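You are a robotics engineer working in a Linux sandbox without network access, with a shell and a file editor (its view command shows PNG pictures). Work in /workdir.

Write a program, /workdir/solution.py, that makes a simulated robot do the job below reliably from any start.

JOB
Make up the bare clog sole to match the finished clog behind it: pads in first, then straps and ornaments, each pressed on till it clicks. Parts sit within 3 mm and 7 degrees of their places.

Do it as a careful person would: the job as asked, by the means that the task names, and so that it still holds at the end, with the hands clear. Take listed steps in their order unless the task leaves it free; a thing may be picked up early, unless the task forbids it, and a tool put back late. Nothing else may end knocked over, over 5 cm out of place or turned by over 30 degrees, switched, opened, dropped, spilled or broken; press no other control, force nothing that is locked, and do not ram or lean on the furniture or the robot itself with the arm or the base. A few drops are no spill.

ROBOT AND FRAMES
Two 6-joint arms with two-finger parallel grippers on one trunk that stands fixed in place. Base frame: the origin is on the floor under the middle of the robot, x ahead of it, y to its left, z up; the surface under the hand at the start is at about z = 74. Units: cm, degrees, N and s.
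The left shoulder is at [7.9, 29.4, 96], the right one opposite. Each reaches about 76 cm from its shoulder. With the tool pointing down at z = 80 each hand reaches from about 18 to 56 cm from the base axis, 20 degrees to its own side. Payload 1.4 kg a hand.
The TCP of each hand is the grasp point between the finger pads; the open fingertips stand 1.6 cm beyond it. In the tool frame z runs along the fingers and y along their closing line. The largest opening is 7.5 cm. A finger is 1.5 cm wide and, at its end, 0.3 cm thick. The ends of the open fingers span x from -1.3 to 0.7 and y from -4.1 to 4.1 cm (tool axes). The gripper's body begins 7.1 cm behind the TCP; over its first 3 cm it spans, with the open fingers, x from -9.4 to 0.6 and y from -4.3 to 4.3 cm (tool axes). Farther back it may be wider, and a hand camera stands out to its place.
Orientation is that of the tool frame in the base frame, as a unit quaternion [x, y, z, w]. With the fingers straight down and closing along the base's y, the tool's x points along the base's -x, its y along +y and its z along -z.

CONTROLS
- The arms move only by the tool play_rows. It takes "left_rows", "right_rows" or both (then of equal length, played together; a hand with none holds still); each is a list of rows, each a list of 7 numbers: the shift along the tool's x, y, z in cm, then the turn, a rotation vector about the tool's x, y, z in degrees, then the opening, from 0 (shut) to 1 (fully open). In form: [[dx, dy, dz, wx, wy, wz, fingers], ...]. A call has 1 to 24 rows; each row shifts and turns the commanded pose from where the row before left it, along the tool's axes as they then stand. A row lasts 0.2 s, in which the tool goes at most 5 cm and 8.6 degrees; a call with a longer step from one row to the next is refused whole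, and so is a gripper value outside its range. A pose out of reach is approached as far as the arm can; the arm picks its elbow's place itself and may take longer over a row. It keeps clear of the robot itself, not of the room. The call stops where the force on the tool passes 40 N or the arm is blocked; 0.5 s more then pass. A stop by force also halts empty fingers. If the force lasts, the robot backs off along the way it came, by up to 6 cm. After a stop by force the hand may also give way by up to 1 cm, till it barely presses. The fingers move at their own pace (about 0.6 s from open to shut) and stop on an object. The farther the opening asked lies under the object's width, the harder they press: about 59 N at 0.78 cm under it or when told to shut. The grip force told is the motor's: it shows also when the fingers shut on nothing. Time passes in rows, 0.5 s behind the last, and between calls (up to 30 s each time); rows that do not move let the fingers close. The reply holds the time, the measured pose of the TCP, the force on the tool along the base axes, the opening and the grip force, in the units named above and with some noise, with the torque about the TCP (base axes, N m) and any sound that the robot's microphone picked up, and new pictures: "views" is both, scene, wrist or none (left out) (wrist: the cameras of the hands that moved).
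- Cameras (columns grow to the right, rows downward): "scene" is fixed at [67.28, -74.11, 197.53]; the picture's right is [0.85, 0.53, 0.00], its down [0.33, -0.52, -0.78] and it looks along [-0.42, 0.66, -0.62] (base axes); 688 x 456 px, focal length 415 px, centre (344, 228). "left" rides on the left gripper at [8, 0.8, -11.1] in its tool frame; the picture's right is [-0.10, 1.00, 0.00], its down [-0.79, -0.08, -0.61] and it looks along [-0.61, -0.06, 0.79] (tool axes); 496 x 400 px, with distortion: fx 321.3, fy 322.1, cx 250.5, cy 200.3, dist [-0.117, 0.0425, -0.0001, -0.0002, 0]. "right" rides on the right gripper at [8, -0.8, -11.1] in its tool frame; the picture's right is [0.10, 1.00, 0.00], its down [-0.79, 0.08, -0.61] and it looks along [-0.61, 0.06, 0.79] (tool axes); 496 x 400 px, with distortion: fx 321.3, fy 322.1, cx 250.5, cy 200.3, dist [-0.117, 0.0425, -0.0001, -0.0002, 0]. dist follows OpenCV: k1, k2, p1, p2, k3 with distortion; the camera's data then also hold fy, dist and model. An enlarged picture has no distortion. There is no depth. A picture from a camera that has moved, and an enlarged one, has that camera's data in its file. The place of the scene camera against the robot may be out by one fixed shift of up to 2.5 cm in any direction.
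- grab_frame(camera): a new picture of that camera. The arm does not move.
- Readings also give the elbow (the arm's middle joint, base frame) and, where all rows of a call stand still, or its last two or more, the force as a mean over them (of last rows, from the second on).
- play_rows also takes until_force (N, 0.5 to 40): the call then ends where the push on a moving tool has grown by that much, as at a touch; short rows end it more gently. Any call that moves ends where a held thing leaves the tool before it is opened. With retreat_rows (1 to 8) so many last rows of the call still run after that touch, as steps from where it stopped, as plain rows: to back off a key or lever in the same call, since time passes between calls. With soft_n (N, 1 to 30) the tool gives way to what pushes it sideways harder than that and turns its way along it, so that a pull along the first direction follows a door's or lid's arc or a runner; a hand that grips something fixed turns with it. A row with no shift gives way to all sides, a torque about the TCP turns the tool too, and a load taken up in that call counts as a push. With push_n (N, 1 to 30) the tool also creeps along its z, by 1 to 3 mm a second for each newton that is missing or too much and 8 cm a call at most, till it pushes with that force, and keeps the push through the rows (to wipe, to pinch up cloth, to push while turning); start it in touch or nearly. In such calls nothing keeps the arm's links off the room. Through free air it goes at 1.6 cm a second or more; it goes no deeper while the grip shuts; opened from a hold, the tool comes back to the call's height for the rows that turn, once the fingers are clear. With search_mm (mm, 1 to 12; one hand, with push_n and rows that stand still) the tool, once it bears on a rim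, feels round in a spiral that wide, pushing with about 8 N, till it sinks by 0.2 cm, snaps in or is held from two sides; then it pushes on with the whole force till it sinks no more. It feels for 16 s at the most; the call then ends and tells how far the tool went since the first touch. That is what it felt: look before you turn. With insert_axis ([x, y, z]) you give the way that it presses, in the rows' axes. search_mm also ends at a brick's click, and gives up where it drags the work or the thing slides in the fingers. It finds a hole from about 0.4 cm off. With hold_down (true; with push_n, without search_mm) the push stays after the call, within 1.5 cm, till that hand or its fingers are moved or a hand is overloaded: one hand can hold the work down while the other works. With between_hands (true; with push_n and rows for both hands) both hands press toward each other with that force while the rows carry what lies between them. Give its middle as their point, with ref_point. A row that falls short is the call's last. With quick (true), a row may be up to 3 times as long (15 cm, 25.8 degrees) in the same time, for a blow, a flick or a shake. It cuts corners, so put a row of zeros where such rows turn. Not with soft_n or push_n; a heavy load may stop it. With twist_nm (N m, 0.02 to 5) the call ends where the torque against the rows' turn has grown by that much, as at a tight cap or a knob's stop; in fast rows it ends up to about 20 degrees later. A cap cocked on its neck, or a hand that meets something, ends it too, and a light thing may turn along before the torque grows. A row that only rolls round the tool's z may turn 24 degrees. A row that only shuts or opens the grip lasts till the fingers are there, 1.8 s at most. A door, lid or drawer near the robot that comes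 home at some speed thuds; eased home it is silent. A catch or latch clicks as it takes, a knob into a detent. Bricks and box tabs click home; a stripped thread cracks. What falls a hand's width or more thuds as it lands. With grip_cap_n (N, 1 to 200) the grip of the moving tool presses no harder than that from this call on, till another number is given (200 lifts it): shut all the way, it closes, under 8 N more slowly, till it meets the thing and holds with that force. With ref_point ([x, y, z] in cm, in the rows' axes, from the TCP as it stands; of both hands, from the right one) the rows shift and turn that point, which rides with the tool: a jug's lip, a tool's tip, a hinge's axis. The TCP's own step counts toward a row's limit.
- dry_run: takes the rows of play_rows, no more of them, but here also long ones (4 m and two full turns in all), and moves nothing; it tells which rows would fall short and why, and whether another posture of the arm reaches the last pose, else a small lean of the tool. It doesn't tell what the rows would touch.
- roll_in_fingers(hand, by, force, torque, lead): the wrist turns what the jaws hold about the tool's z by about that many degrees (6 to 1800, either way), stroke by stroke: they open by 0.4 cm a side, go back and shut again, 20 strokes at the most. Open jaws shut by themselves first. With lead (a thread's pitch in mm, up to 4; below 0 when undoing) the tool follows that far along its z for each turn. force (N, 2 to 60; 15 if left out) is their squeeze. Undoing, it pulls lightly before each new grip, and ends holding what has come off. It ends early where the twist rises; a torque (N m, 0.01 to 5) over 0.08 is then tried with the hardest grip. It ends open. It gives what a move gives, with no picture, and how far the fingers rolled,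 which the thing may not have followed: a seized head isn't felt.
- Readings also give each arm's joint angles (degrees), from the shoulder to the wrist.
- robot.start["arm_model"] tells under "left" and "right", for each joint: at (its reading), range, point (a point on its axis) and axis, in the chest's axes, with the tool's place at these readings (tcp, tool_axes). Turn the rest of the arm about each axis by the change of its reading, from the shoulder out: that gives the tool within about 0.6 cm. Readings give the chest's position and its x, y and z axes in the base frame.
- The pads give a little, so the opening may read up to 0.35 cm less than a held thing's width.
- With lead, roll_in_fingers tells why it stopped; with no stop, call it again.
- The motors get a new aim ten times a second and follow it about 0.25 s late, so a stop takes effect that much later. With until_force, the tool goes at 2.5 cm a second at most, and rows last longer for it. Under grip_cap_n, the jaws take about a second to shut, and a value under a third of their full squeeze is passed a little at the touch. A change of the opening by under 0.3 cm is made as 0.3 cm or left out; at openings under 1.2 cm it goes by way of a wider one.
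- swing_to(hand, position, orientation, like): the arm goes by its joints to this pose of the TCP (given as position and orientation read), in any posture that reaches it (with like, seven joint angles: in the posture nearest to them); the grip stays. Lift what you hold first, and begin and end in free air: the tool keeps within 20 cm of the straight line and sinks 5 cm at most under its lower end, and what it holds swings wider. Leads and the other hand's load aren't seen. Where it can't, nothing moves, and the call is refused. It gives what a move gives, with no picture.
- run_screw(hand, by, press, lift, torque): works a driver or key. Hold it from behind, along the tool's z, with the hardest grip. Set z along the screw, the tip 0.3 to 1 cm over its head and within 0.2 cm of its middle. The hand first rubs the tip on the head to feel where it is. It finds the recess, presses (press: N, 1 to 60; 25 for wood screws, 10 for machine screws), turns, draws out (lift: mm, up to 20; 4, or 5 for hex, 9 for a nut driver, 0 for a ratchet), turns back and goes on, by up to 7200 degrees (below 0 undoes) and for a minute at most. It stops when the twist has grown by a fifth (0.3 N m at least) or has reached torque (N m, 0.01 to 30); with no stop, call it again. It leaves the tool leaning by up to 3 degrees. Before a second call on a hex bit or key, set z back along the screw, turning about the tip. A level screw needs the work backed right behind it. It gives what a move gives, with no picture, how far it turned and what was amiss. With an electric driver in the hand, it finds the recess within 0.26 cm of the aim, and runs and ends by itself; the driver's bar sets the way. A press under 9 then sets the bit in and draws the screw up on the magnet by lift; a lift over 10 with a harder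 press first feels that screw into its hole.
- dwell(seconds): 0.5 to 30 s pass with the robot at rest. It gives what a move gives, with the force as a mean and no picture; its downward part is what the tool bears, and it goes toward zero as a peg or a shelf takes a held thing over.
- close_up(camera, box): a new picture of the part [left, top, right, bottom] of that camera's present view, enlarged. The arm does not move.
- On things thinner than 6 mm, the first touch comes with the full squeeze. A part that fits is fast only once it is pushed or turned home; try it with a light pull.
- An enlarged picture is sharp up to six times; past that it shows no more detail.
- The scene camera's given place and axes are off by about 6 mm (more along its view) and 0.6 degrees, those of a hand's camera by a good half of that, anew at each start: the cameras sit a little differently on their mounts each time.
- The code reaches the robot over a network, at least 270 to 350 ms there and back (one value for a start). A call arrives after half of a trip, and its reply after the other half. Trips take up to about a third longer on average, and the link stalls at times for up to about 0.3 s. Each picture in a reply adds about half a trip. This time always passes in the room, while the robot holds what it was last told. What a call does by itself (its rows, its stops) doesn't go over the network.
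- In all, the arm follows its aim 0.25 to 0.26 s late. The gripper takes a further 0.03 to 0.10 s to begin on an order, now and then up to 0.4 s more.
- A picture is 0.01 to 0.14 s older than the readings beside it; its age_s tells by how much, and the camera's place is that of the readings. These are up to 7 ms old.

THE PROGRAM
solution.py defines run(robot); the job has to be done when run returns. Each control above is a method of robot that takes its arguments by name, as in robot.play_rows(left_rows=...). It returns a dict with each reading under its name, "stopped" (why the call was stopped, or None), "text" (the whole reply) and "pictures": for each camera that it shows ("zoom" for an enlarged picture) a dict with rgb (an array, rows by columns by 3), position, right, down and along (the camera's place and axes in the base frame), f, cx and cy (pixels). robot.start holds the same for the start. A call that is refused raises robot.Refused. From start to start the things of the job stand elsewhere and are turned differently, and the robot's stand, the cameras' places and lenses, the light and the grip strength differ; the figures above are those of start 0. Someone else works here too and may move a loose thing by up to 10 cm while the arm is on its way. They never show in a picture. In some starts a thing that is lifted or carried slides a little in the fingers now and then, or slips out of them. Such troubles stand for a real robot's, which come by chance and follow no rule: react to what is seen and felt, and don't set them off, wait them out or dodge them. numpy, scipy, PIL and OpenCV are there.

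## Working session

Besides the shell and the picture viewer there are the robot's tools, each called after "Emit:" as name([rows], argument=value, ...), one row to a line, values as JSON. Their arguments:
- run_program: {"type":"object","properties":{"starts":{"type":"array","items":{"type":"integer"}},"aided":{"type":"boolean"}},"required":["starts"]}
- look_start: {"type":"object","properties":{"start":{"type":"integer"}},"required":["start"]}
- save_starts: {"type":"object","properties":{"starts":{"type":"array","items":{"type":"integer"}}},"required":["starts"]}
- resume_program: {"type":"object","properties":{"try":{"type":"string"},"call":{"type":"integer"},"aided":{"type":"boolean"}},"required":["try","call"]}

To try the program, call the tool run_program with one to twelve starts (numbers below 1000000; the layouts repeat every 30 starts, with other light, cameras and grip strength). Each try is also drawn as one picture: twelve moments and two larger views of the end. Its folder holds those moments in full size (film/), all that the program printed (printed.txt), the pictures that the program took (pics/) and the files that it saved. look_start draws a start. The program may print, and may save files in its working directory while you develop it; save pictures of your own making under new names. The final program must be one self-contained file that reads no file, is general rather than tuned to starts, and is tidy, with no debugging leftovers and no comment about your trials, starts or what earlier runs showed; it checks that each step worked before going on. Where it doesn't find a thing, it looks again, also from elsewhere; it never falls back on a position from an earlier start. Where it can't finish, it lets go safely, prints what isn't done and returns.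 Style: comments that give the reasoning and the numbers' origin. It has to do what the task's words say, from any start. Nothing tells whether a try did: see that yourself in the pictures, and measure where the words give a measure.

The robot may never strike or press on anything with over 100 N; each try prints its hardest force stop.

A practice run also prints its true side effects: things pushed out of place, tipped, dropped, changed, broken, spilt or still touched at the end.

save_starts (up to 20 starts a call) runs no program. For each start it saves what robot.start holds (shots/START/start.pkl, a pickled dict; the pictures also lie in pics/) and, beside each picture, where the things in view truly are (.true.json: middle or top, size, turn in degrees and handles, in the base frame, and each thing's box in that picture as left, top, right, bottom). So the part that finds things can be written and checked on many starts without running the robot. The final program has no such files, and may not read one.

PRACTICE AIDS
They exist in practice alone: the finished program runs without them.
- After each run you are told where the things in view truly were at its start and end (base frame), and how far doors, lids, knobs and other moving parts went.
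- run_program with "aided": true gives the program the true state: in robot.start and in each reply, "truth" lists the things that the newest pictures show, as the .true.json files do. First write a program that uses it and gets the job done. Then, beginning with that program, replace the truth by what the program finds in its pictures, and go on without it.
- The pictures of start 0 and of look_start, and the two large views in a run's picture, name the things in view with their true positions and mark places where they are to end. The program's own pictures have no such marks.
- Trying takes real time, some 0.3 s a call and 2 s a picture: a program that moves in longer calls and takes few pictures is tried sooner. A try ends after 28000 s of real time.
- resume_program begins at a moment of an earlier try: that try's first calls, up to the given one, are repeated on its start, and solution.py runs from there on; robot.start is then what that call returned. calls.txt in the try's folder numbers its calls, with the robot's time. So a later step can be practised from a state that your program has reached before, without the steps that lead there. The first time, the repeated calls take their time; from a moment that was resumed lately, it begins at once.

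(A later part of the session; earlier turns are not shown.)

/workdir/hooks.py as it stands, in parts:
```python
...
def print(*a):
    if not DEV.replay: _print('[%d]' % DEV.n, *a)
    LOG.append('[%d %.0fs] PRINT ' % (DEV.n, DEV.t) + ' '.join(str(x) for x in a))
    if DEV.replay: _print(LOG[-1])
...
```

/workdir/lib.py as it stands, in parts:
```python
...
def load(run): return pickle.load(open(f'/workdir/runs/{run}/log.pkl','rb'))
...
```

```bash
cd /workdir && python3 - <<'E'
import numpy as np
np.set_printoptions(suppress=True,precision=1,linewidth=200)
for r in (35,51,52,46,48,57):
    S=np.load('/tmp/lead_030_start%d.npy'%r)
    d=S[:,1:7]-S[:,7:13]
    print(r,'median',np.median(d,0),'p95',np.percentile(np.abs(d),95,axis=0), 'p99',np.percentile(np.abs(d),99,axis=0))
    big=np.where(np.abs(d).max(1)>2.2)[0]
    last=-9;k=0
    for i in big:
        if i-last>1: k=0
        k+=1; last=i
        if k<=3: print('   ',int(S[i,0]),'d',d[i],'aim-q',S[i,1:7],'q',S[i,13:19].round(0),'load',S[i,19],'STOP' if S[i,20] else '')
E
```

```text
35 median [-0.1  0.1  0.1  0.2 -0.1 -0.1] p95 [ 1.3  5.5  2.  12.   1.6  0.9] p99 [ 1.5  9.   3.4 18.1  2.3  1.1]
    4 d [ 0.3 -0.9 -0.2 -4.7  0.  -0.1] aim-q [ 0.3 -0.8  0.5 -0.5  0.4 -0.1] q [40. 27. 84. 69. 90. -1.] load 0.5 
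    5 d [ 0.4 -0.8  0.  -3.4 -0.3  0.2] aim-q [ 0.3 -0.7  0.5 -0.5  0.4 -0.1] q [40. 27. 84. 69. 90. -1.] load 0.2 
    6 d [-0.4 -0.4  0.1 -2.3 -0.2  0.7] aim-q [-0.3 -0.4  0.4 -0.5 -0.4  0.5] q [ 37.   9. 109.  52.  89.  46.] load 0.1 
    16 d [-0.1  1.  -0.3  3.8  0.8  0.2] aim-q [ 0.1  0.7 -0.9  0.5  0.3  0.1] q [ 41.  18.  84.  78.  90. -45.] load -1.6 
    17 d [ 0.1  0.9 -0.5  2.7 -0.1  0.5] aim-q [ 0.1  0.7 -0.9  0.5  0.3  0.1] q [ 41.  18.  84.  78.  90. -45.] load -1.1 
    22 d [0.4 0.9 0.6 6.2 0.1 0.5] aim-q [ 0.4  0.4 -0.5 -0.2  0.2  0.4] q [54. 36. 70. 66. 89. -0.] load -1.5 
    23 d [ 0.7  0.6  0.3  5.5 -0.8  0.4] aim-q [ 0.4  0.4 -0.5 -0.1  0.2  0.4] q [54. 36. 70. 66. 89. -0.] load -0.1 
    24 d [ 0.5 -0.8 -0.4 -3.4  0.2 -0.6] aim-q [ 0.4 -0.7  0.1 -0.1  0.4 -0.4] q [ 56.  33.  75.  62.  91. -48.] load 0.3 
    31 d [-0.1  0.1  0.2  3.6  1.9 -0.5] aim-q [ 0.4 -0.1 -0.4  0.2  0.6  0.3] q [ 76.   7. 115.  38. 120.  33.] load -0.7 
    32 d [-0.4  1.3  0.1  5.2 -0.3 -0.6] aim-q [-0.5  0.5 -1.   0.7 -0.6  0.4] q [ 60.  27.  84.  58. 103.  81.] load -2.5 
    33 d [-0.5  0.6 -0.3  5.  -0.3 -0.5] aim-q [-0.5  0.5 -1.   0.7 -0.6  0.4] q [ 60.  27.  84.  58. 103.  81.] load 0.0 
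    36 d [-0.3 -0.3 -0.5 -2.4 -0.7  0.1] aim-q [-0.3 -0.1 -0.1  0.3 -0.4 -0.3] q [53. 31. 64. 77. 90. 44.] load 0.9 
    37 d [-0.2 -0.3 -0.6 -3.1 -1.1  0.3] aim-q [-0.3 -0.1 -0.1  0.3 -0.4 -0.3] q [53. 31. 64. 77. 90. 44.] load 0.8 
    42 d [-0.2  1.1 -0.3  4.5 -1.4  0.1] aim-q [-0.5  0.9 -0.8  0.6 -0.7 -0.4] q [31. 42. 55. 50. 90.  3.] load -0.4 
    44 d [-0.6 -0.1  0.6  3.8 -0.3 -0.2] aim-q [-0.5 -0.2 -0.   0.5 -0.5 -0.5] q [-24.  -1. 108.  73.  90. -21.] load -1.0 
    55 d [-0.  -0.  -1.  -5.1 -0.8  0.2] aim-q [-0.3  0.5 -0.2 -0.1 -0.4  0.2] q [21. 43. 60. 61. 89.  3.] load 1.3 
    57 d [ 0.2  1.1 -0.1  7.6 -0.4  0.1] aim-q [-0.   0.5 -1.1  0.6  0.2 -0.1] q [-5. 45. 56. 72. 90.  2.] load -1.3 
    58 d [ 0.2  0.8 -0.6  4.2 -0.5  0.1] aim-q [-0.   0.5 -1.1  0.6  0.2 -0.1] q [-5. 45. 56. 72. 90.  2.] load -0.7 
    59 d [-0.3  0.2  0.   2.4 -0.6  0.1] aim-q [-0.4 -0.1 -0.5  0.1 -0.3 -0.1] q [-9. 25. 87. 69. 89.  3.] load -1.0 
    63 d [-0.5 -0.2 -0.9 -2.6 -0.2  0.1] aim-q [-0.6  0.1 -0.1 -0.1  0.5 -0.2] q [-10.  -5. 122.  63.  90.   2.] load 1.9 
    64 d [-0.5 -0.  -0.7 -2.7 -0.7  0.3] aim-q [-0.6  0.1 -0.1 -0.1  0.5 -0.2] q [-10.  -5. 122.  63.  90.   2.] load 0.8 
    68 d [ 0.2 -0.1  0.4  2.3 -0.3 -0.4] aim-q [ 0.2 -0.2 -0.1 -0.   0.3 -0.8] q [ 38.  12. 119.  48.  91. -49.] load 0.0 
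    70 d [ 0.2  0.5  0.8  4.7 -0.1  0.4] aim-q [ 0.3  0.2 -0.2 -0.3 -0.4 -0.7] q [ 38.  23. 127.  30.  90. -50.] load 0.7 
    71 d [ 0.1  0.5  0.5  3.   0.3 -0. ] aim-q [ 0.3  0.2 -0.2 -0.3 -0.4 -0.7] q [ 38.  23. 127.  30.  90. -50.] load 0.0 
    89 d [0.2 0.9 0.8 6.6 0.7 0.8] aim-q [ 0.4  0.4 -0.2  0.2  0.6  0.6] q [ 53.  43.  67.  69.  90. -24.] load -0.7 
    90 d [ 0.4  0.7  0.7  5.9 -0.2  1.2] aim-q [ 0.4  0.4 -0.2  0.2  0.6  0.6] q [ 53.  43.  67.  69.  90. -24.] load -0.5 
    97 d [-0.4  0.2 -0.2 -4.2  0.8 -0.4] aim-q [-0.3  0.6  0.5 -0.3  0.7 -0.3] q [ 53.  48.  77.  53.  90. -25.] load 0.3 
    105 d [0.1 0.3 0.7 3.  0.2 0.4] aim-q [ 0.   0.8  0.5 -0.6  0.4 -0. ] q [ 53.  49.  78.  52.  90. -25.] load 2.9 
    109 d [ 0.  -1.  -0.9 -3.7  0.2 -0.4] aim-q [ 0.2 -1.1 -0.4  0.7 -0.3  0.1] q [ 53.  46.  76.  56.  91. -25.] load -1.4 
    110 d [ 0.3 -0.1  0.1  2.5 -0.4  0.4] aim-q [ 0.3 -0.5 -0.4  0.5 -0.3  0.3] q [ 53.  43.  69.  67.  91. -24.] load -1.4 
    114 d [-0.2  0.5  0.7  6.  -0.7 -0.5] aim-q [-0.4  0.  -0.3  0.3 -0.6  0.4] q [47. 41. 71. 68. 90. 49.] load -1.0 
    115 d [-0.3  0.7  0.9  6.  -0.  -0.3] aim-q [-0.4 -0.  -0.3  0.3 -0.6  0.4] q [47. 41. 71. 68. 90. 49.] load -1.8 
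    119 d [0.5 0.4 0.7 3.6 0.  0.1] aim-q [ 0.4  0.4  0.2 -0.4  0.5  0.3] q [46. 37. 79. 64. 89.  2.] load 0.4 
    121 d [-0.7  0.7  0.6  2.5  0.1 -0.2] aim-q [-0.6  0.4  0.1 -0.4 -0.1 -0.5] q [46. 41. 86. 53. 89.  2.] load -0.3 
    125 d [ 0.2  0.6  0.3  2.4 -0.8 -0.4] aim-q [ 0.1  1.   0.3 -0.4 -0.5 -0.4] q [46. 43. 88. 49. 89.  1.] load 2.5 
    126 d [ 0.6  0.4 -0.7 -2.9 -1.9 -0. ] aim-q [ 0.2  0.9  0.  -0.3 -0.4 -0.3] q [46. 43. 89. 49. 89.  1.] load 1.3 
    127 d [ 0.2  0.6  0.5  3.5 -0.2 -0.2] aim-q [ 0.2  0.9  0.1 -0.7 -0.3 -0.2] q [46. 43. 89. 49. 89.  1.] load 2.4 
    136 d [-0.1  0.2  0.3  2.6  0.4  0.1] aim-q [ 0.2  6.2  2.8 -6.6 -0.3  0. ] q [46. 44. 89. 48. 89.  1.] load 24.4 
    139 d [ 0.1  0.1  0.1  2.6 -1.2 -0.1] aim-q [-0.2 -0.4 -0.5  0.3 -0.2 -0.4] q [46. 36. 80. 65. 89.  1.] load -1.4 
    157 d [ 0.3 -0.4  0.6  2.3  0.5 -0.1] aim-q [ 0.4 -0.2  0.3 -0.1 -0.   0.4] q [ 22.  34. 115.  26. 106.  73.] load 1.8 
    160 d [ 0.1 -0.6  0.7  2.9  0.5 -0.4] aim-q [ 0.2 -1.1 -0.   0.1  0.3  0.4] q [ 22.  34. 114.  26. 105.  73.] load -1.1 
    162 d [ 0.3 -1.3 -0.4 -2.5 -0.1  0.7] aim-q [ 0.2 -1.3  0.1  0.6  0.7  0.3] q [ 22.  33. 114.  26. 105.  73.] load -1.3 
    165 d [-0.4 -0.5  0.2  3.6  0.5 -1. ] aim-q [-0.3 -1.1 -0.6  0.6  0.6 -0.6] q [ 22.  29. 114.  31. 105.  73.] load -1.2 
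    168 d [ 0.2 -0.1  0.6  6.1  0.7 -0.5] aim-q [ 0.4 -0.6 -0.5  0.7  0.5  0.4] q [ 27.  18. 106.  52. 106.  78.] load -1.2 
    170 d [ 0.3  1.2  0.4  7.9  0.6 -0.2] aim-q [ 0.6  0.6 -0.6  0.5 -0.4 -0.5] q [ 57.  58.  39.  68.  84. -20.] load -1.0 
    171 d [0.3 1.  0.4 9.  0.5 0.2] aim-q [ 0.6  0.6 -0.6  0.5 -0.4 -0.5] q [ 57.  58.  39.  68.  84. -20.] load -0.4 
    178 d [ 0.5  0.8  1.1  5.5  0.  -0.1] aim-q [ 0.5  0.2  0.2  0.2  0.1 -0.1] q [ 58.  65.  45.  55.  84. -19.] load -0.4 
    179 d [ 0.2 -1.2 -1.2 -9.3  0.5 -0.4] aim-q [ 0.4  0.2  0.5  0.   0.3 -0.1] q [ 58.  65.  45.  55.  84. -19.] load 1.7 
    180 d [ 0.4  0.1  0.3  2.3 -0.2  0.1] aim-q [ 0.1  0.3  0.2  0.1  0.5 -0.1] q [ 58.  65.  45.  54.  84. -19.] load 1.1 
    183 d [ 0.  -1.  -1.2 -8.8  0.3 -0.5] aim-q [ 0.1  0.8  0.5 -0.5  0.5 -0.1] q [ 58.  65.  45.  54.  84. -19.] load 3.0 
    184 d [ 0.1 -0.8 -0.6 -3.7  0.5 -0.2] aim-q [ 0.1  0.9  0.6 -0.6  0.5 -0.1] q [ 58.  65.  45.  54.  84. -19.] load 4.1 
    185 d [-0.   0.7  1.3  6.5  0.2  0.3] aim-q [ 0.1  0.2  0.4 -0.2  0.4 -0. ] q [ 58.  65.  45.  54.  84. -19.] load 0.0 
    191 d [ 0.1  0.6  0.4  2.9  1.3 -0.5] aim-q [ 0.3  0.4 -0.2 -0.5  0.4  0.2] q [ 22.  22. 101.  57.  90.  47.] load -0.2 
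    205 d [-0.4 -0.2 -0.7 -2.8  0.9 -0.2] aim-q [-0.3  0.6  0.3 -0.8  0.4  0.1] q [ 25.  33. 108.  40.  90.   2.] load 3.0 
    209 d [-0.3  0.  -0.5 -3.2 -0.   0.2] aim-q [-0.3  2.7  1.3 -3.5  0.3 -0.1] q [ 25.  33. 108.  40.  90.   2.] load 11.3 
    216 d [ 0.1 -0.3 -0.3 -2.2  1.2 -0.1] aim-q [ 0.4 -0.4 -0.   0.3  0.3  0.4] q [25. 24. 99. 59. 90.  3.] load -0.8 
    220 d [ 0.  -0.3 -0.5 -2.8  1.3 -0.7] aim-q [ 0.3 -0.2 -0.  -0.2  0.4 -0.4] q [ 33.  22. 103.  56.  90. -42.] load 0.0 
    221 d [-0.1 -0.2 -0.4 -2.5  2.  -0.8] aim-q [ 0.3 -0.2 -0.  -0.2  0.4 -0.4] q [ 33.  22. 103.  56.  90. -42.] load -0.2 
    254 d [ 0.1  0.2  0.8  3.7 -0.6  0.2] aim-q [0. 0. 0. 0. 0. 0.] q [ 70.  37. 109. -11.  79.  -8.] load 0.6 STOP
    256 d [-0.1  1.1 -3.3  0.9 -0.7 -0.2] aim-q [-0.3  1.2 -3.   1.8  0.8 -0.8] q [-25.  -2. 111.  71.  90. -21.] load 0.8 
    257 d [ 0.6  0.  -0.4 -3.8  0.1  0.5] aim-q [ 0.5  0.1  0.2 -0.1  0.1  0.6] q [39. 22. 83. 76. 89.  2.] load 0.8 
    268 d [-0.6 -1.6  0.9 -2.2 -0.8 -0.7] aim-q [-0.7 -1.4  1.6  0.8 -1.  -0.9] q [ 70.  43. 107. -16.  79.  -8.] load -0.7 
    271 d [-0.3 -2.1  1.  -3.3 -1.2 -0.3] aim-q [-0.7 -2.3  1.8  0.3 -0.9 -0.7] q [ 70.  43. 108. -16.  79.  -8.] load -2.3 
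    273 d [-0.7 -2.3  0.5 -1.6 -0.1 -0.6] aim-q [-0.6 -2.2  1.   0.3 -0.8 -0.4] q [ 70.  43. 108. -17.  79.  -8.] load -0.7 
    276 d [-0.5 -1.5  1.6  4.2  0.4 -0.7] aim-q [-0.1 -2.3  0.7  0.9 -0.6 -0. ] q [ 70.  42. 108. -17.  79.  -8.] load -1.8 
    278 d [-0.2 -0.7  1.5  2.9 -0.1 -0.4] aim-q [-0.  -1.   1.   0.7 -0.3 -0.1] q [ 70.  42. 108. -16.  79.  -8.] load 0.0 
    281 d [ 0.  -1.2  1.4  2.4 -0.2 -0.3] aim-q [-0.1 -1.3  1.2  1.7 -0.  -0.1] q [ 70.  42. 108. -16.  79.  -8.] load 0.0 
    284 d [-0.  -0.7  1.5  3.6 -0.3  0.1] aim-q [-0.1 -0.8  0.8  0.8 -0.  -0.1] q [ 70.  42. 108. -16.  79.  -8.] load 0.6 
    285 d [-0.1 -1.5  1.1  2.3 -0.6 -0.2] aim-q [-0.1 -1.   0.9  1.2 -0.  -0.2] q [ 70.  42. 108. -16.  79.  -8.] load 2.4 
    287 d [ 0.1 -1.1  1.6  3.5 -0.6 -0.2] aim-q [-0.1 -1.2  1.2  1.6 -0.  -0.3] q [ 70.  42. 108. -16.  79.  -8.] load 0.5 
    288 d [-0.3 -1.2  1.7  2.9 -0.1 -0.3] aim-q [-0.1 -1.3  1.3  1.5 -0.2 -0.3] q [ 70.  42. 108. -16.  79.  -8.] load 0.2 
    289 d [-0.2 -1.1  1.3  2.5  0.1 -0.3] aim-q [-0.1 -0.8  1.   0.8 -0.1 -0.2] q [ 70.  42. 107. -16.  79.  -8.] load 1.8 
    298 d [-0.7 -2.5  1.3 -0.6  1.  -0.8] aim-q [-0.5 -2.6  1.7  0.8 -0.  -0.7] q [ 70.  42. 108. -16.  79.  -8.] load -1.2 
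    300 d [-0.5 -0.9  1.5  3.1  0.4 -0.3] aim-q [-0.2 -0.8  1.   0.7  0.  -0.3] q [ 70.  42. 108. -17.  79.  -8.] load 1.4 
    301 d [-0.4 -0.8  1.3  2.7  0.3 -0.1] aim-q [-0.2 -0.7  1.   1.2  0.1 -0.3] q [ 70.  43. 107. -17.  79.  -8.] load 1.0 
    302 d [ 0.  -0.4  2.2  5.  -1.1  0. ] aim-q [-0.2 -0.7  1.2  1.2 -0.1 -0.3] q [ 70.  43. 107. -16.  79.  -8.] load 0.4 
    305 d [-0.2 -0.9  1.9  3.4 -0.5 -0.5] aim-q [-0.3 -1.2  1.5  1.7 -0.4 -0.6] q [ 70.  43. 106. -15.  79.  -8.] load -0.7 
    307 d [-0.1 -1.1  2.6  4.5 -0.8 -0.5] aim-q [-0.3 -1.8  1.8  1.4 -0.3 -0.7] q [ 70.  43. 107. -15.  79.  -8.] load -1.2 
    309 d [-0.3 -2.2  1.8  0.2  0.1 -0.8] aim-q [-0.3 -2.5  2.   0.9 -0.2 -0.8] q [ 70.  43. 107. -15.  79.  -8.] load -1.4 
    310 d [-0.4 -2.4  1.6 -0.1  0.4 -0.8] aim-q [-0.3 -2.5  1.9  0.8 -0.1 -0.8] q [ 70.  43. 108. -16.  79.  -8.] load -0.9 
    312 d [-0.4 -2.7  1.4 -2.1  0.3 -0.5] aim-q [-0.3 -2.6  2.1  0.5 -0.2 -0.6] q [ 70.  42. 108. -16.  79.  -8.] load -0.8 
    313 d [ 0.2 -0.9  1.   3.1 -1.5  0.2] aim-q [-0.2 -0.8  0.6  1.  -0.1 -0.3] q [ 70.  42. 108. -16.  79.  -8.] load 1.3 
    314 d [-0.2 -0.9  2.   5.8 -0.9 -0.2] aim-q [-0.2 -1.1  0.9  1.3 -0.1 -0.2] q [ 70.  43. 108. -16.  79.  -8.] load 1.3 
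    316 d [-0.2 -0.9  1.7  4.5 -0.4 -0.1] aim-q [-0.2 -1.2  1.1  1.9 -0.2  0. ] q [ 70.  43. 108. -16.  79.  -8.] load -0.2 
    317 d [-0.2 -0.9  1.4  2.8 -0.3  0.1] aim-q [-0.1 -0.8  1.   1.  -0.1 -0.1] q [ 70.  43. 107. -17.  79.  -8.] load 1.1 
    318 d [-0.5 -0.9  1.5  3.3  0.6 -0.3] aim-q [-0.1 -0.8  1.   1.  -0.1 -0.1] q [ 70.  43. 107. -17.  79.  -8.] load 1.3 
    329 d [ 0.5 -1.8  0.7  4.6 -0.   0.1] aim-q [ 0.5 -1.8  0.3  2.4 -0.3  0.2] q [ 66.  14. 126.  -6.  74. -11.] load 0.4 
    330 d [ 0.4 -1.8  0.3  2.4 -0.  -0.1] aim-q [ 0.4 -1.8  0.3  2.4 -0.3  0.2] q [ 66.  14. 126.  -6.  74. -11.] load 0.0 
    352 d [ 0.4 -1.  -0.4  4.9 -0.9  0.9] aim-q [ 0.  -1.3 -1.2  1.6  0.4  0.5] q [ 70.  39. 109. -13.  79.  -8.] load 0.2 
    353 d [-0.3 -0.8 -0.9  2.8  1.2  0.2] aim-q [ 0.  -1.3 -1.2  1.6  0.4  0.5] q [ 70.  39. 109. -13.  79.  -8.] load -1.4 
    358 d [-0.5  0.5 -0.5  3.1  0.3 -0.2] aim-q [-0.6  0.3 -1.   1.2 -0.8  0.3] q [13. 52. 67. 84. 63. 40.] load -0.6 
    359 d [ 0.5  0.2 -0.   4.1 -1.2 -0.2] aim-q [ 0.3  0.4 -0.4  0.5 -1.   0.4] q [17. 58. 80. 67. 61. 44.] load 2.1 
    361 d [-0.1  0.7  0.2  5.2 -1.1 -0.6] aim-q [-0.5  0.5 -0.6  0.1 -0.9  0.1] q [17. 61. 79. 66. 61. 44.] load 1.7 
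    362 d [-0.2  0.5  0.2  4.4 -1.  -0.3] aim-q [-0.5  0.3 -0.5 -0.1 -0.9  0.1] q [17. 61. 79. 66. 61. 44.] load 1.6 
    366 d [-0.3  0.6  0.2  2.9 -0.5  0.1] aim-q [-0.4  0.8 -0.   0.6 -0.   0.3] q [17. 62. 80. 64. 61. 44.] load 1.6 
    367 d [-0.   0.4  0.4  5.6 -1.6 -0.3] aim-q [-0.2  0.9 -0.   0.2  0.3  0.3] q [17. 62. 80. 65. 61. 44.] load 3.9 
    375 d [-0.3 -0.  -0.2  2.4 -1.4  0.3] aim-q [-0.5 -0.1 -0.5  0.6 -0.5 -0.4] q [ 38.  28. 111.  40.  90. -20.] load 0.1 
    376 d [-0.4 -0.1 -0.3  2.6 -1.2  0.1] aim-q [-0.5 -0.1 -0.6  0.7 -0.5 -0.4] q [ 38.  28. 111.  40.  90. -20.] load 0.5 
    380 d [-0.4 -0.1 -0.7  2.6  0.1  0.7] aim-q [-0.4 -0.3 -1.1  1.2 -0.2  0.7] q [ 38.  31. 113.  35.  91. -20.] load -0.4 
    387 d [-0.1 -0.3 -1.   2.3  0.7 -0.4] aim-q [ 0.  -0.7 -1.4  1.4  0.3 -0.4] q [ 38.  28. 111.  40.  90. -20.] load -1.3 
    390 d [ 0.1  1.3 -0.9  6.1  1.2 -0.4] aim-q [ 0.2  0.8 -1.9  1.5  0.1  0.6] q [43. 32. 81. 67. 91. 56.] load -1.8 
    391 d [ 0.3  0.9 -1.2  5.8  0.  -0.3] aim-q [ 0.2  0.8 -1.9  1.5  0.1  0.6] q [43. 32. 81. 67. 91. 56.] load -0.2 
    393 d [-0.5  0.7  0.   3.9 -0.4 -0.9] aim-q [-0.6  0.2 -0.8  0.5 -0.7 -0.5] q [43. 35. 89. 55. 91. 56.] load -1.2 
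    406 d [-0.2  0.5 -1.5 -2.8 -1.1  0.8] aim-q [-0.2  0.8 -0.7  1.  -0.9 -0. ] q [43. 38. 93. 48. 90. 56.] load 0.2 
    413 d [-0.3  0.3 -0.4  3.5 -0.  -0.3] aim-q [-0.2  4.6  1.6 -1.4  1.8 -0. ] q [43. 39. 93. 47. 91. 56.] load 17.3 
    414 d [-0.1  0.6 -0.5  2.6 -0.5 -0.1] aim-q [-0.2  0.4 -0.8  0.9 -1.1 -0. ] q [43. 39. 93. 47. 90. 56.] load 0.0 
    416 d [ 0.2  0.3 -0.3  3.1 -1.4 -0.3] aim-q [-0.1  0.2 -0.7  0.9 -0.5  0. ] q [43. 39. 93. 47. 90. 56.] load 0.2 
    418 d [-0.   0.9 -0.9  8.  -0.2 -1.5] aim-q [-0.2  0.3 -2.2  1.9 -0.5 -0. ] q [43. 32. 88. 60. 90. 56.] load -1.5 
    420 d [ 0.6  0.6  0.4  2.5 -0.2  0.3] aim-q [ 0.5  0.3 -0.2 -0.7  0.6  0.5] q [-7. 31. 89. 61. 90. -0.] load -0.5 
    423 d [-0.3  0.4 -0.5 -4.5 -0.3 -0. ] aim-q [-0.3  0.4  0.1 -0.2 -0.3 -0.2] q [-7. 36. 95. 49. 89. -1.] load -1.3 
    424 d [-0.1  0.4 -0.2 -2.6 -1.   0.1] aim-q [-0.3  0.3  0.1 -0.2 -0.3 -0.2] q [-7. 36. 95. 49. 89. -1.] load -0.8 
    429 d [ 0.3 -0.7 -1.4 -4.4 -0.3 -0.3] aim-q [ 0.4 -0.9 -0.8  0.7 -0.6 -0.3] q [-7. 36. 95. 49. 89. -0.] load -2.2 
    432 d [ 0.3  0.3  0.1  4.  -1.  -0.1] aim-q [ 0.2 -0.  -0.7  0.4 -0.6 -0.3] q [-6. 29. 83. 69. 89. -0.] load -1.2 
    433 d [ 0.5  1.4  0.   5.3 -0.2 -0.1] aim-q [ 0.2  0.9 -0.9  0.3  0.3  0.7] q [43. 33. 77. 71. 90. 36.] load -1.3 
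    434 d [ 0.3  1.4  0.1  5.7  0.2 -0.1] aim-q [ 0.2  0.9 -0.9  0.3  0.3  0.7] q [43. 33. 77. 71. 90. 36.] load -1.3 
    441 d [-0.   1.1  0.2  3.1  0.2 -0.3] aim-q [-0.1  0.8 -0.4 -0.2 -0.4  0.1] q [43. 39. 87. 55. 90. 36.] load -0.3 
    442 d [ 0.   0.6 -0.3  3.9  0.2 -0.4] aim-q [ 0.2  0.8 -0.7 -0.3 -0.3 -0.1] q [43. 39. 87. 55. 90. 36.] load 1.7 
    443 d [ 0.3  0.7 -0.1  4.1 -0.1 -0.5] aim-q [ 0.3  0.8 -0.6 -0.3 -0.2 -0.2] q [43. 39. 87. 54. 90. 36.] load 1.4 
    456 d [ 0.3  0.5  0.1  2.4 -0.2 -0.2] aim-q [ 0.3  3.4  1.4 -2.3  0.9 -0. ] q [43. 40. 88. 53. 90. 35.] load 11.8 
    458 d [ 0.3  0.3  0.2  2.5 -0.8 -0.5] aim-q [ 0.3  0.5 -0.1 -0.1 -0.5 -0. ] q [43. 40. 88. 53. 90. 35.] load 1.3 
    461 d [ 0.3 -0.3  0.2  2.9  0.3 -0.4] aim-q [ 0.3 -0.9 -0.6  0.2 -0.3  0.2] q [43. 38. 84. 59. 90. 35.] load -1.9 
    464 d [-0.4  0.2 -0.8 -2.4 -0.4  0.3] aim-q [-0.4  0.4 -0.2 -0.2 -0.5 -0.2] q [  5.   1. 132.  55.  87.  18.] load 0.6 
    466 d [ 0.5 -0.4 -0.6 -2.9 -0.9  0.3] aim-q [ 0.5 -0.1  0.1 -0.3 -0.7  0.4] q [  5.   5. 138.  44.  87.  18.] load 0.7 
< truncated lines 125-1325 >
....5 -0.4 -0.2  0.2] q [ 27.  46.  84.  52.  92. -49.] load 0.4 
    240 d [ 0.   0.8 -0.1  3.7  0.1  0.7] aim-q [ 0.   0.8 -0.6 -0.1 -0.2  0.2] q [ 27.  46.  84.  51.  92. -49.] load 1.1 
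    253 d [-0.1  0.3  0.4  2.4 -1.8  0.3] aim-q [-0.5  0.   0.   0.1 -0.4  0.4] q [19. 40. 73. 68. 91. 44.] load -0.4 
    257 d [ 0.2 -0.5 -1.6 -2.4  0.5 -1.1] aim-q [ 0.2 -0.  -0.9  0.5  0.2 -0.6] q [ 27.  39.  76.  65.  92. -48.] load 1.4 
    259 d [-0.5  0.4  0.3  2.5 -0.4  0.4] aim-q [-0.5  0.2 -0.2  0.2 -0.3  0.6] q [23. 42. 69. 69. 91. -2.] load -0.4 
    264 d [-0.2  0.8  0.3  2.3 -0.8  0.2] aim-q [-0.4  0.9  0.1 -0.3 -0.3 -0.4] q [23. 47. 80. 54. 91. -3.] load 0.9 
    265 d [-0.3  0.4 -0.7 -3.5  0.6 -0.5] aim-q [-0.1  1.   0.1 -0.4  0.1 -0.2] q [23. 47. 80. 53. 91. -3.] load 1.1 
    266 d [ 0.1  0.6 -0.6 -2.6  0.3  0.1] aim-q [ 0.2  1.  -0.  -0.2  0.4 -0.1] q [23. 47. 80. 53. 91. -3.] load 0.9 
    268 d [0.3 0.7 0.9 5.  0.7 0.2] aim-q [ 0.4  0.7  0.3 -0.6  0.6  0.2] q [23. 48. 80. 53. 91. -3.] load 1.7 
    270 d [ 0.  -0.5 -1.1 -5.2  0.3  0.3] aim-q [-0.   1.   0.4 -1.3  0.3  0.5] q [23. 48. 80. 53. 91. -3.] load 4.0 
    280 d [-0.6  0.8  0.4  6.8  0.9 -0.4] aim-q [-0.3  0.1 -0.8  0.5  0.2 -0.1] q [23. 42. 70. 69. 91. -2.] load -1.6 
    281 d [-0.3 -0.2  0.5  2.2 -0.   0.1] aim-q [-0.5 -0.5  0.  -0.1  0.2  0.4] q [19. 40. 74. 67. 92. 44.] load -0.8 
    284 d [-0.1 -0.6 -0.8 -2.3  0.3 -1. ] aim-q [ 0.1 -0.4 -0.3  0.3 -0.5 -0.7] q [ 28.  40.  75.  66.  91. -48.] load 0.5 
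    285 d [ 0.2 -0.5 -0.9 -3.6 -1.  -0.8] aim-q [ 0.1 -0.4 -0.3  0.3 -0.5 -0.7] q [ 28.  40.  75.  66.  91. -48.] load -0.2 
    287 d [ 0.  -0.9 -0.7 -3.5 -1.1  0.8] aim-q [-0.5 -0.5 -0.  -0.1  0.5  0.6] q [10. 34. 88. 36. 96.  9.] load 0.8 
    293 d [-0.   0.3 -0.4 -2.9 -0.9  0.7] aim-q [-0.4  0.9  0.3 -0.1  0.4  0.3] q [ 9. 46. 87. 25. 96.  9.] load 1.0 
    295 d [-0.2  0.8  0.8  4.6  0.2 -0.1] aim-q [-0.2  0.4 -0.1  0.1  0.2  0.2] q [ 9. 46. 87. 25. 96.  9.] load -0.1 
    301 d [ 0.1  1.   1.3  7.4  0.4 -0.8] aim-q [ 0.2  0.2  0.2 -0.3  0.7  0.4] q [ 41.  55.  41.  73. 110.  53.] load -1.6 
    302 d [ 0.3  1.1  1.3  6.4 -0.  -0.8] aim-q [ 0.2  0.2  0.2 -0.3  0.7  0.4] q [ 41.  55.  41.  73. 110.  53.] load -2.0 
    305 d [-0.2 -0.1  1.4  2.6 -0.7 -0.7] aim-q [-0.4 -0.3  1.  -0.9 -0.4 -0.3] q [ 39.  60.  45.  63. 110.  51.] load 0.0 
    310 d [-0.3  0.8  0.3  3.6  0.5 -0.7] aim-q [ 0.1  0.7 -0.2 -0.1 -0.2  0. ] q [ 39.  60.  51.  57. 110.  52.] load 0.4 
    311 d [-0.3  0.7  0.3  4.6  0.7 -1.2] aim-q [ 0.1  0.7 -0.1  0.2 -0.4 -0.2] q [ 39.  60.  51.  56. 110.  52.] load 1.0 
    312 d [-0.1  1.   0.8  5.9 -0.1 -1.1] aim-q [ 0.1  0.6 -0.  -0.  -0.6 -0.3] q [ 39.  60.  51.  56. 110.  51.] load 0.2 
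    318 d [-0.4  1.3  0.2  7.  -0.3 -1.2] aim-q [-0.4  1.2 -0.5  0.2 -0.9 -0.5] q [ 39.  60.  52.  55. 110.  51.] load 1.3 
    320 d [-0.4  0.7  0.3  3.7  0.  -0.9] aim-q [-0.3  1.   0.  -0.2 -0.7 -0.3] q [ 39.  61.  52.  55. 110.  51.] load 1.7 
    321 d [-0.6  0.8  0.9  7.7  1.4 -1.7] aim-q [-0.   1.1  0.2 -0.4 -0.7 -0.2] q [ 39.  61.  52.  55. 110.  51.] load 2.7 
    322 d [-0.1  0.9  0.7  4.1  0.4 -0.9] aim-q [ 0.1  1.1  0.4 -0.6 -0.6 -0.1] q [ 39.  61.  52.  55. 110.  51.] load 1.8 
    325 d [ 0.5 -0.3 -0.9 -4.  -0.6  0.3] aim-q [ 0.2  2.5  0.9 -0.1 -0.8  0.1] q [ 39.  61.  52.  55. 110.  51.] load 7.1 
    326 d [ 0.1 -0.7 -1.  -4.   0.4  0.5] aim-q [ 0.2  3.5  1.6  0.4 -1.2  0.2] q [ 39.  61.  52.  55. 110.  51.] load 11.2 
    328 d [-0.  -0.4 -1.1 -3.1  0.8  0.4] aim-q [-0.   5.7  2.4  1.3 -1.5  0.2] q [ 39.  61.  52.  55. 110.  51.] load 16.5 
    330 d [-0.1  0.7  1.1  6.8  0.3 -0.7] aim-q [ 0.1  0.5  0.1 -1.1 -0.3  0.2] q [ 39.  61.  52.  55. 110.  51.] load 1.0 
    332 d [-0.   0.7  0.5  5.   0.3 -0.8] aim-q [ 0.1  0.3 -0.2  0.1 -0.2  0. ] q [ 39.  61.  52.  55. 110.  51.] load 0.0 
    333 d [ 0.5 -1.5 -0.5 -8.3 -0.4  1.4] aim-q [ 0.3 -1.4  0.4 -0.   0.4  0.3] q [ 40.  58.  51.  59. 110.  52.] load -1.4 
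    338 d [-0.5  1.8  1.4  7.4 -0.6 -0.4] aim-q [-0.5  0.6 -0.1 -0.1 -0.7 -0.6] q [-1. 57. 56. 44. 92. -2.] load -2.1 
    339 d [-0.5  0.8  0.8  6.6 -0.4 -0.4] aim-q [-0.4  0.6 -0.1 -0.1 -0.7 -0.5] q [-1. 57. 56. 44. 92. -2.] load 0.5 
    343 d [-0.4  1.   1.2  4.6 -0.1 -0.1] aim-q [-0.4  0.5  0.4 -0.3  0.3  0. ] q [-1. 59. 59. 40. 92. -2.] load -0.2 
    344 d [-0.3  0.8  1.6  8.4  0.3 -0.1] aim-q [-0.4  0.4  0.4 -0.4  0.4  0.1] q [-1. 59. 59. 40. 92. -2.] load 1.1 
    346 d [-0.1 -1.  -1.1 -7.1 -0.3  0.2] aim-q [-0.4 -0.3  0.  -0.   0.5  0.1] q [-1. 59. 59. 39. 92. -2.] load 0.1 
    348 d [-0.4 -0.9 -1.3 -7.9  0.5 -0.1] aim-q [-0.4 -0.7 -0.2  0.3  0.5  0.2] q [-1. 59. 59. 39. 92. -2.] load -1.5 
    349 d [ 0.2 -0.6  0.1  3.2 -0.7  0.4] aim-q [-0.3 -0.8 -0.4  0.3  0.5  0.2] q [-1. 59. 59. 39. 92. -2.] load 0.0 
    350 d [-0.2 -0.7 -0.7 -5.7 -0.1  0. ] aim-q [-0.3 -0.9 -0.1  0.   0.5  0.3] q [-1. 59. 59. 40. 92. -2.] load -1.9 
    356 d [ 0.   0.3  0.1  5.   0.8 -0.1] aim-q [ 0.2 -0.3 -0.7  0.6  0.4  0.2] q [-1. 43. 63. 52. 92. -1.] load -1.5 
    357 d [-0.  -0.4 -1.1 -5.6  0.7  0.8] aim-q [ 0.   0.  -0.2  0.3  0.5  0.3] q [ 39.  44.  59.  65. 110.  51.] load 0.8 
    360 d [-0.5  0.3  0.8  5.1 -0.4 -1.1] aim-q [-0.6  0.  -0.  -0.4 -0.5 -0.4] q [ 37.  49.  63.  55. 109.  48.] load 0.1 
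    361 d [-0.5  0.3  0.9  5.7 -0.3 -1. ] aim-q [-0.6  0.   0.1 -0.4 -0.5 -0.4] q [ 37.  49.  63.  55. 109.  48.] load 0.1 
    362 d [-0.8  1.3  0.7  5.8  1.2 -0.4] aim-q [-0.5  0.9 -0.2  0.1  0.4  0.4] q [ 37.  49.  67.  50. 110.  48.] load 0.0 
    368 d [-0.4  0.8  0.8  5.1 -0.2 -0.8] aim-q [-0.4  0.7  0.2  0.1 -0.3 -0.2] q [ 37.  50.  67.  50. 109.  49.] load 0.8 
    369 d [-0.6  0.7  0.8  4.4  0.6 -1.1] aim-q [-0.3  0.7  0.3 -0.2 -0.2 -0.4] q [ 37.  50.  67.  50. 109.  49.] load 1.1 
    370 d [-0.5  0.7  0.8  3.8  0.3 -0.9] aim-q [-0.3  0.7  0.3 -0.2 -0.2 -0.4] q [ 37.  50.  67.  50. 109.  49.] load 0.7 
    373 d [-0.1  0.6  0.9  2.4  1.1 -1.1] aim-q [ 0.1  0.6  0.6 -0.5  0.4 -0.4] q [ 37.  51.  67.  50. 109.  48.] load 0.7 
    375 d [ 0.1 -0.2 -0.6 -7.1  0.4  0.4] aim-q [ 0.2  0.6  0.6 -0.5  0.2 -0.5] q [ 37.  51.  67.  49. 110.  48.] load 0.9 
    381 d [-0.5  0.6  1.3  5.9  1.  -1.2] aim-q [-0.3  3.8  2.4  1.2 -0.9 -0.2] q [ 37.  51.  67.  49. 110.  48.] load 10.9 
    383 d [-0.2 -0.9 -0.3 -4.6 -0.1  0.5] aim-q [-0.3 -0.1  0.4 -0.9  0.5 -0.2] q [ 37.  51.  67.  49. 110.  48.] load 1.4 
    384 d [-0.1  0.9  0.8  3.3 -0.7 -0.2] aim-q [-0.2 -0.1 -0.2  0.   0.2 -0.2] q [ 37.  51.  67.  49. 110.  48.] load -2.3 
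    387 d [-0.1 -1.  -1.2 -4.   1.   0.9] aim-q [ 0.2 -0.7 -0.5  0.7  0.4  0.5] q [ 39.  47.  65.  56. 110.  50.] load 0.2 
    400 d [ 0.6 -0.9 -0.2 -2.3  0.8  0.6] aim-q [ 0.6 -0.1  0.3  0.2  0.8  0.6] q [  5.  22. 156. -44.  91.  -3.] load 3.9 
    407 d [ 0.3 -0.7 -0.1  4.  -0.8  0.4] aim-q [ 0.  -1.3 -0.7  1.6  0.6 -0.2] q [  5.  14. 156. -35.  91.  -3.] load -2.7 
    408 d [ 0.1 -0.6 -0.4  2.4  0.1  0.1] aim-q [ 0.  -1.1 -0.7  1.3  0.6 -0.2] q [  5.  13. 156. -35.  91.  -3.] load -2.8 
    416 d [ 0.2  0.3 -0.1  3.4  0.5  0.7] aim-q [ 0.3  0.4 -0.6  0.2  0.4  0.5] q [ 33.  45. 113.  45. 122. -54.] load 2.0 
    418 d [-0.2  0.5  0.7  4.   1.5  1. ] aim-q [0.2 0.4 0.  0.4 0.3 0.3] q [ 33.  45. 113.  45. 122. -54.] load 1.9 
    420 d [-0.   0.5  0.3  3.1  2.  -0.1] aim-q [ 0.2  0.5 -0.   0.4  0.2  0.1] q [ 33.  46. 114.  44. 122. -54.] load 1.9 
    422 d [0.1 0.5 0.1 2.8 0.4 0.7] aim-q [ 0.1  0.8 -0.1  0.3  0.1 -0. ] q [ 33.  46. 114.  44. 122. -54.] load 2.7 
    423 d [-0.   0.5  0.2  3.9  1.   0.7] aim-q [ 0.1  0.9 -0.2 -0.1 -0.  -0.1] q [ 33.  46. 113.  44. 122. -54.] load 3.8 
    438 d [ 0.  -0.4  0.3  3.5  0.5  0.4] aim-q [ 0.  -1.  -0.6  0.8  0.6  0.6] q [  4.  25. 110.  46.  92.   1.] load -1.8 
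    441 d [-0.2 -0.  -0.6  2.9  1.4  0.1] aim-q [ 0.  -0.1 -0.9  1.   0.5  0.5] q [ 4. 17. 97. 67. 92.  1.] load -0.4 
    442 d [ 0.4 -0.2 -1.  -4.7 -0.6  0.8] aim-q [ 0.3  0.  -0.4  0.3 -0.2  0.3] q [28. 54. 38. 85. 91. 42.] load 0.6 
    443 d [ 0.2 -0.2 -1.6 -4.1 -0.1  0.8] aim-q [ 0.3  0.1 -1.   0.6 -0.2  0.3] q [28. 54. 38. 85. 91. 42.] load 0.6 
    452 d [ 0.2  1.3 -1.   4.4  0.2 -0. ] aim-q [ 0.1  1.3 -1.4  0.6  0.3  0.4] q [28. 57. 53. 70. 92. 42.] load 0.7 
    453 d [-0.1  1.2 -0.4  5.8  0.8 -0.4] aim-q [ 0.1  1.2 -1.   0.4  0.4  0.4] q [28. 57. 53. 70. 92. 43.] load 1.0 
    454 d [ 0.2  1.6  0.2 10.2  0.2 -1.1] aim-q [ 0.1  1.1 -1.1  0.7  0.4  0.3] q [28. 57. 54. 69. 92. 43.] load 0.3 
    459 d [ 0.2 -0.5 -2.3 -2.8 -0.8  1. ] aim-q [ 0.1  1.5 -0.8  0.6  0.4  0.3] q [28. 57. 54. 68. 92. 43.] load 5.7 
    460 d [ 0.2  0.6 -0.5  4.7 -0.4 -0.2] aim-q [ 0.1  2.4 -0.   0.1  0.8  0.3] q [28. 57. 54. 68. 92. 43.] load 6.1 
    461 d [ 0.   1.3 -0.2  4.9  0.7 -0.3] aim-q [ 0.1  3.3  0.3 -0.2  1.2  0.3] q [28. 57. 54. 68. 92. 43.] load 7.2 
    467 d [ 0.1  0.9 -0.1  4.4  0.1 -0.3] aim-q [ 0.   0.4 -0.7  0.8 -0.1  0.3] q [28. 57. 54. 68. 92. 43.] load -0.5 
    468 d [ 0.1  0.5 -0.4  3.3 -0.3 -0.2] aim-q [ 0.   0.4 -0.7  0.8 -0.1  0.3] q [28. 57. 54. 68. 92. 43.] load 0.2 
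    469 d [ 0.1  0.3 -0.4  5.9  0.8 -0.7] aim-q [ 0.3 -0.7 -1.4  1.1 -0.   0.5] q [28. 56. 50. 74. 92. 43.] load -2.3 
    478 d [ 0.2  0.4  0.3  3.4  2.  -0.5] aim-q [ 0.7  0.8 -0.  -0.1  0.5  0.4] q [56. 43. 96. 23. 96. 10.] load 2.7 
    484 d [ 0.2  0.8  0.   2.9 -0.1 -0.1] aim-q [ 0.2  0.7 -0.5 -0.2 -0.1  0.1] q [56. 43. 96. 22. 96. 11.] load 0.6 
    485 d [0.3 0.7 0.3 4.2 0.1 0.1] aim-q [ 0.4  0.2 -0.5  0.2 -0.2  0. ] q [56. 43. 96. 22. 96. 11.] load -0.4 
    487 d [ 0.1  0.1 -0.4  4.1  0.9 -0.7] aim-q [ 0.4  0.2 -0.8  0.7 -0.2 -0.1] q [56. 43. 96. 22. 96. 11.] load 1.3 
    488 d [ 0.4  0.4 -0.3  4.4 -0.2 -0.2] aim-q [ 0.4  0.1 -1.   0.8 -0.2 -0.2] q [56. 43. 96. 22. 96. 11.] load 0.2 
    494 d [ 0.7 -0.4  0.9  4.   0.1  0.2] aim-q [ 0.6 -0.7  0.1  0.2  0.4  0.6] q [57. 27. 93. 42. 96. 11.] load -0.8 
    495 d [-0.1  0.8  1.4  7.   0.7  0.3] aim-q [ 0.   0.3  0.4 -0.2  0.5  0.8] q [36. 51. 53. 57. 98. 15.] load -0.4 
    496 d [0.1 0.7 1.2 5.4 0.4 0.2] aim-q [ 0.   0.3  0.5 -0.2  0.5  0.8] q [36. 51. 53. 57. 98. 15.] load -0.4 
    500 d [-0.2  0.7  0.9  6.2  0.3 -0.5] aim-q [-0.2  0.6  0.1 -0.2  0.7 -0. ] q [36. 54. 58. 50. 98. 15.] load 0.8 
    504 d [ 0.5  0.8  0.7  3.2 -0.9 -0.2] aim-q [ 0.3  0.6  0.3 -0.3 -0.2 -0.2] q [36. 54. 58. 49. 98. 15.] load 0.3 
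    505 d [ 0.4  0.7  0.6  2.3 -0.2 -0.2] aim-q [ 0.4  0.8  0.3 -0.3 -0.3 -0.3] q [36. 54. 58. 49. 97. 15.] load 0.7 
    506 d [ 0.5  0.2 -0.6 -4.  -0.7 -0. ] aim-q [ 0.3  0.9  0.1 -0.2 -0.3 -0.4] q [36. 54. 58. 49. 97. 15.] load 1.3 
    518 d [-0.   0.1 -0.1 -4.2 -0.1  0.1] aim-q [ 0.   0.1  0.4 -0.2 -0.1  0.1] q [36. 55. 58. 49. 97. 14.] load -0.7 
    521 d [0.3 0.4 1.  7.1 0.3 0.2] aim-q [ 0.4 -0.6 -0.3  0.4  0.4  0.5] q [37. 50. 58. 55. 98. 15.] load -2.2 
    523 d [-0.1  1.1  0.3  6.3  1.1 -0.2] aim-q [ 0.2  0.7 -0.6  0.3  0.4  0.5] q [62. 45. 66. 53. 97. 18.] load -0.5 
    524 d [ 0.   1.1  0.5  7.1  0.7 -0.2] aim-q [ 0.2  0.6 -0.6  0.3  0.4  0.5] q [62. 45. 66. 53. 97. 18.] load -0.4 
    527 d [-0.6  0.8  0.7  5.2 -0.4 -0.4] aim-q [-0.5  0.4 -0.1 -0.  -0.5 -0.3] q [61. 57. 61. 47. 97. 17.] load 0.0 
    529 d [-0.3  1.8  1.   9.3  1.  -1.1] aim-q [-0.   1.  -0.5  0.4  0.  -0.3] q [61. 59. 64. 42. 97. 16.] load 0.1 
    530 d [ 0.1  0.6 -0.9 -2.3 -0.6 -0.1] aim-q [-0.   1.  -0.4  0.2  0.  -0.2] q [61. 59. 64. 42. 97. 16.] load 0.3 
    532 d [ 0.3  0.6  0.1  3.2 -0.9  0.2] aim-q [-0.   0.7 -0.2 -0.1  0.  -0.1] q [61. 60. 64. 42. 97. 16.] load 1.3 
    533 d [ 0.3  0.3  0.2  4.  -0.7  0. ] aim-q [-0.   0.8 -0.1 -0.5  0.  -0.1] q [61. 60. 64. 42. 97. 16.] load 3.0 
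    535 d [ 0.1  0.8  0.6  5.2 -0.4 -0.1] aim-q [-0.   0.4 -0.4 -0.9  0.1  0. ] q [61. 60. 64. 42. 97. 16.] load 0.5 
    536 d [-0.   0.4  0.6  5.3 -0.2 -0.3] aim-q [ 0.  -0.1 -0.3 -0.6  0.   0.1] q [61. 60. 64. 42. 97. 16.] load 0.2 
    537 d [ 0.4 -0.7 -1.  -2.8 -0.9  0.4] aim-q [ 0.  -0.3 -0.4  0.5  0.   0.2] q [61. 60. 64. 41. 97. 16.] load 0.2 
    541 d [-0.2 -0.   0.   4.4  0.5 -0. ] aim-q [ 0.  -0.1 -0.5  0.6 -0.   0.2] q [61. 60. 64. 42. 97. 16.] load 0.8 
    545 d [ 0.5 -0.5 -1.9 -3.6 -0.4  0.8] aim-q [ 0.3 -0.5 -1.3  1.3  0.4  0.5] q [62. 46. 63. 58. 97. 18.] load -0.6 
    546 d [-0.1  1.2  0.7  7.  -0.3  0.3] aim-q [-0.1  0.4 -0.4  0.4 -0.3 -0.4] q [ 33.  50.  54.  65.  82. -41.] load -1.7 
    547 d [ 0.   1.1  0.4  5.1 -0.5  0.3] aim-q [-0.1  0.4 -0.4  0.4 -0.3 -0.4] q [ 33.  50.  54.  65.  82. -41.] load -1.6 
    555 d [ 0.1  0.3 -1.2 -4.1 -0.8 -0.4] aim-q [-0.2  0.9 -0.4  0.4 -0.3 -0.1] q [ 34.  53.  57.  58.  82. -41.] load 1.0 
    556 d [ 0.   1.2 -0.1  6.5 -0.9  1.2] aim-q [-0.3  1.1 -0.8  0.6 -0.2  0. ] q [ 34.  53.  58.  57.  82. -41.] load 0.6 
    562 d [-0.   1.  -0.4  2.8 -0.6  0.5] aim-q [-0.4  1.4 -0.5  0.5 -0.2  0.3] q [ 34.  54.  58.  57.  82. -41.] load 1.6 
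    563 d [-0.2  1.  -0.3  3.3 -0.4  0.5] aim-q [-0.3  1.5 -0.3  0.3 -0.2  0.3] q [ 34.  54.  58.  57.  82. -41.] load 2.1 
    565 d [-0.1  1.  -0.1  5.  -0.3  0.9] aim-q [-0.3  1.8 -0.2  0.  -0.1  0.3] q [ 34.  54.  58.  56.  82. -41.] load 3.4 
    566 d [ 0.2  1.2  0.4  6.4 -1.2  1.2] aim-q [-0.3  2.7  0.5  0.4 -0.1  0.2] q [ 34.  54.  58.  56.  82. -41.] load 5.6 
    569 d [-0.1 -0.6 -1.9 -4.5 -0.3 -0.2] aim-q [-0.3  0.9 -0.6 -0.  -0.   0.2] q [ 34.  54.  58.  56.  81. -41.] load 3.6 
    570 d [-0.1 -0.4 -1.7 -4.8  0.  -0.4] aim-q [-0.2  0.6 -0.7  0.4  0.   0.1] q [ 34.  54.  58.  56.  81. -41.] load 1.9 
    574 d [ 0.3 -0.7 -2.  -7.9  0.   0. ] aim-q [ 0.2 -0.3 -0.8  0.4  0.5  0.5] q [57. 44. 68. 46. 89. -9.] load 0.3 
    575 d [ 0.3 -0.5 -1.4 -4.3  0.3  0.2] aim-q [ 0.2 -0.3 -0.8  0.4  0.5  0.5] q [57. 44. 68. 46. 89. -9.] load -0.1 
    577 d [ 0.4  1.2 -0.2  8.5  0.6  0.7] aim-q [ 0.4  0.8 -1.3  0.5  0.4  0.4] q [57. 62. 53. 42. 89. -8.] load 0.9 
    589 d [-0.1 -1.2 -1.3 -4.  -0.1  0.3] aim-q [-0.3 -1.5 -0.9  0.8  0.6  0.4] q [57. 63. 54. 42. 89. -8.] load -2.2 
    592 d [-0.3 -0.8 -1.4 -5.5 -0.8 -0.3] aim-q [-0.5 -0.6 -0.6  0.9 -0.5 -0.5] q [57. 47. 63. 49. 89. -9.] load -0.2 
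    593 d [-0.1  0.1 -0.   3.8 -0.1 -0. ] aim-q [-0.2 -0.4 -0.7  0.4 -0.3 -0.3] q [ 30.  36.  81.  42.  86. -14.] load -1.2 
    596 d [ 0.2  0.2  0.1  3.   0.9 -0.1] aim-q [ 0.5  0.  -0.4  0.5  0.4  0.2] q [ 31.  36.  80.  43.  87. -14.] load -0.3 
    601 d [-0.   0.8  1.1  6.4 -0.1 -0.2] aim-q [-0.   0.5  0.1  0.1  0.1 -0. ] q [ 31.  38.  83.  38.  87. -14.] load 0.0 
    602 d [-0.1  0.5  0.5  2.5 -0.4  0.1] aim-q [-0.3  0.6  0.2  0.1  0.2 -0.1] q [ 31.  38.  83.  38.  87. -14.] load 0.6 
    610 d [-0.2 -0.5 -0.3 -4.8  0.1 -0.9] aim-q [-0.3  0.1  0.7  0.3  0.1 -0.4] q [ 31.  38.  84.  37.  87. -14.] load 0.9 
    611 d [-0.3 -0.8 -1.3 -5.9  0.1 -0.7] aim-q [-0.2  0.3  0.3  0.9  0.1 -0.4] q [ 31.  38.  85.  36.  87. -14.] load 2.3 
    617 d [-0.3 -0.6 -1.  -3.9  0.5 -0.5] aim-q [-0.2  0.1 -0.1 -0.3  0.1 -0.4] q [ 31.  38.  85.  36.  87. -14.] load 1.6 
```

```bash
cd /workdir && python3 - <<'E'
import numpy as np
np.set_printoptions(suppress=True,precision=1,linewidth=200)
for r in (48,57,51,35,46,52):
    S=np.load('/tmp/lead_030_start%d.npy'%r)
    m=np.abs(S[:,1:7]).max(1); load=np.maximum(S[:,19],0)
    ex=m-0.75*load
    print(r,'pct',np.percentile(ex,[50,90,99,100]), 'calls over 3:',[(int(n),round(e,1)) for n,e in zip(S[ex>3,0],ex[ex>3])][:14], (ex>3).sum())
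E
```

```text
48 pct [0.4 1.1 1.7 2. ] calls over 3: [] 0
57 pct [0.4 1.  1.6 1.8] calls over 3: [] 0
51 pct [ 0.8  2.3  5.1 10.4] calls over 3: [(342, np.float64(5.1)), (343, np.float64(4.5)), (351, np.float64(3.2)), (355, np.float64(3.1)), (391, np.float64(6.2)), (392, np.float64(6.1)), (473, np.float64(3.3)), (525, np.float64(4.0)), (526, np.float64(3.9)), (528, np.float64(6.9)), (529, np.float64(7.1)), (535, np.float64(5.1)), (536, np.float64(3.5)), (537, np.float64(3.9))] 29
35 pct [ 0.6  9.6 17.6 20.6] calls over 3: [(320, np.float64(3.5)), (321, np.float64(3.9)), (572, np.float64(3.1)), (573, np.float64(4.0)), (574, np.float64(3.7)), (575, np.float64(5.0)), (576, np.float64(4.8)), (577, np.float64(5.8)), (578, np.float64(6.6)), (579, np.float64(7.6)), (580, np.float64(6.9)), (581, np.float64(7.1)), (582, np.float64(7.5)), (583, np.float64(7.9))] 103
46 pct [0.6 1.4 2.3 2.5] calls over 3: [] 0
52 pct [ 1.2 13.3 15.3 15.8] calls over 3: [(575, np.float64(9.0)), (576, np.float64(11.5)), (577, np.float64(11.5)), (578, np.float64(14.8)), (579, np.float64(14.8)), (580, np.float64(14.9)), (581, np.float64(14.7)), (582, np.float64(15.1)), (583, np.float64(14.0)), (584, np.float64(13.8)), (585, np.float64(15.3)), (586, np.float64(15.3)), (587, np.float64(13.8)), (588, np.float64(15.3))] 376
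```

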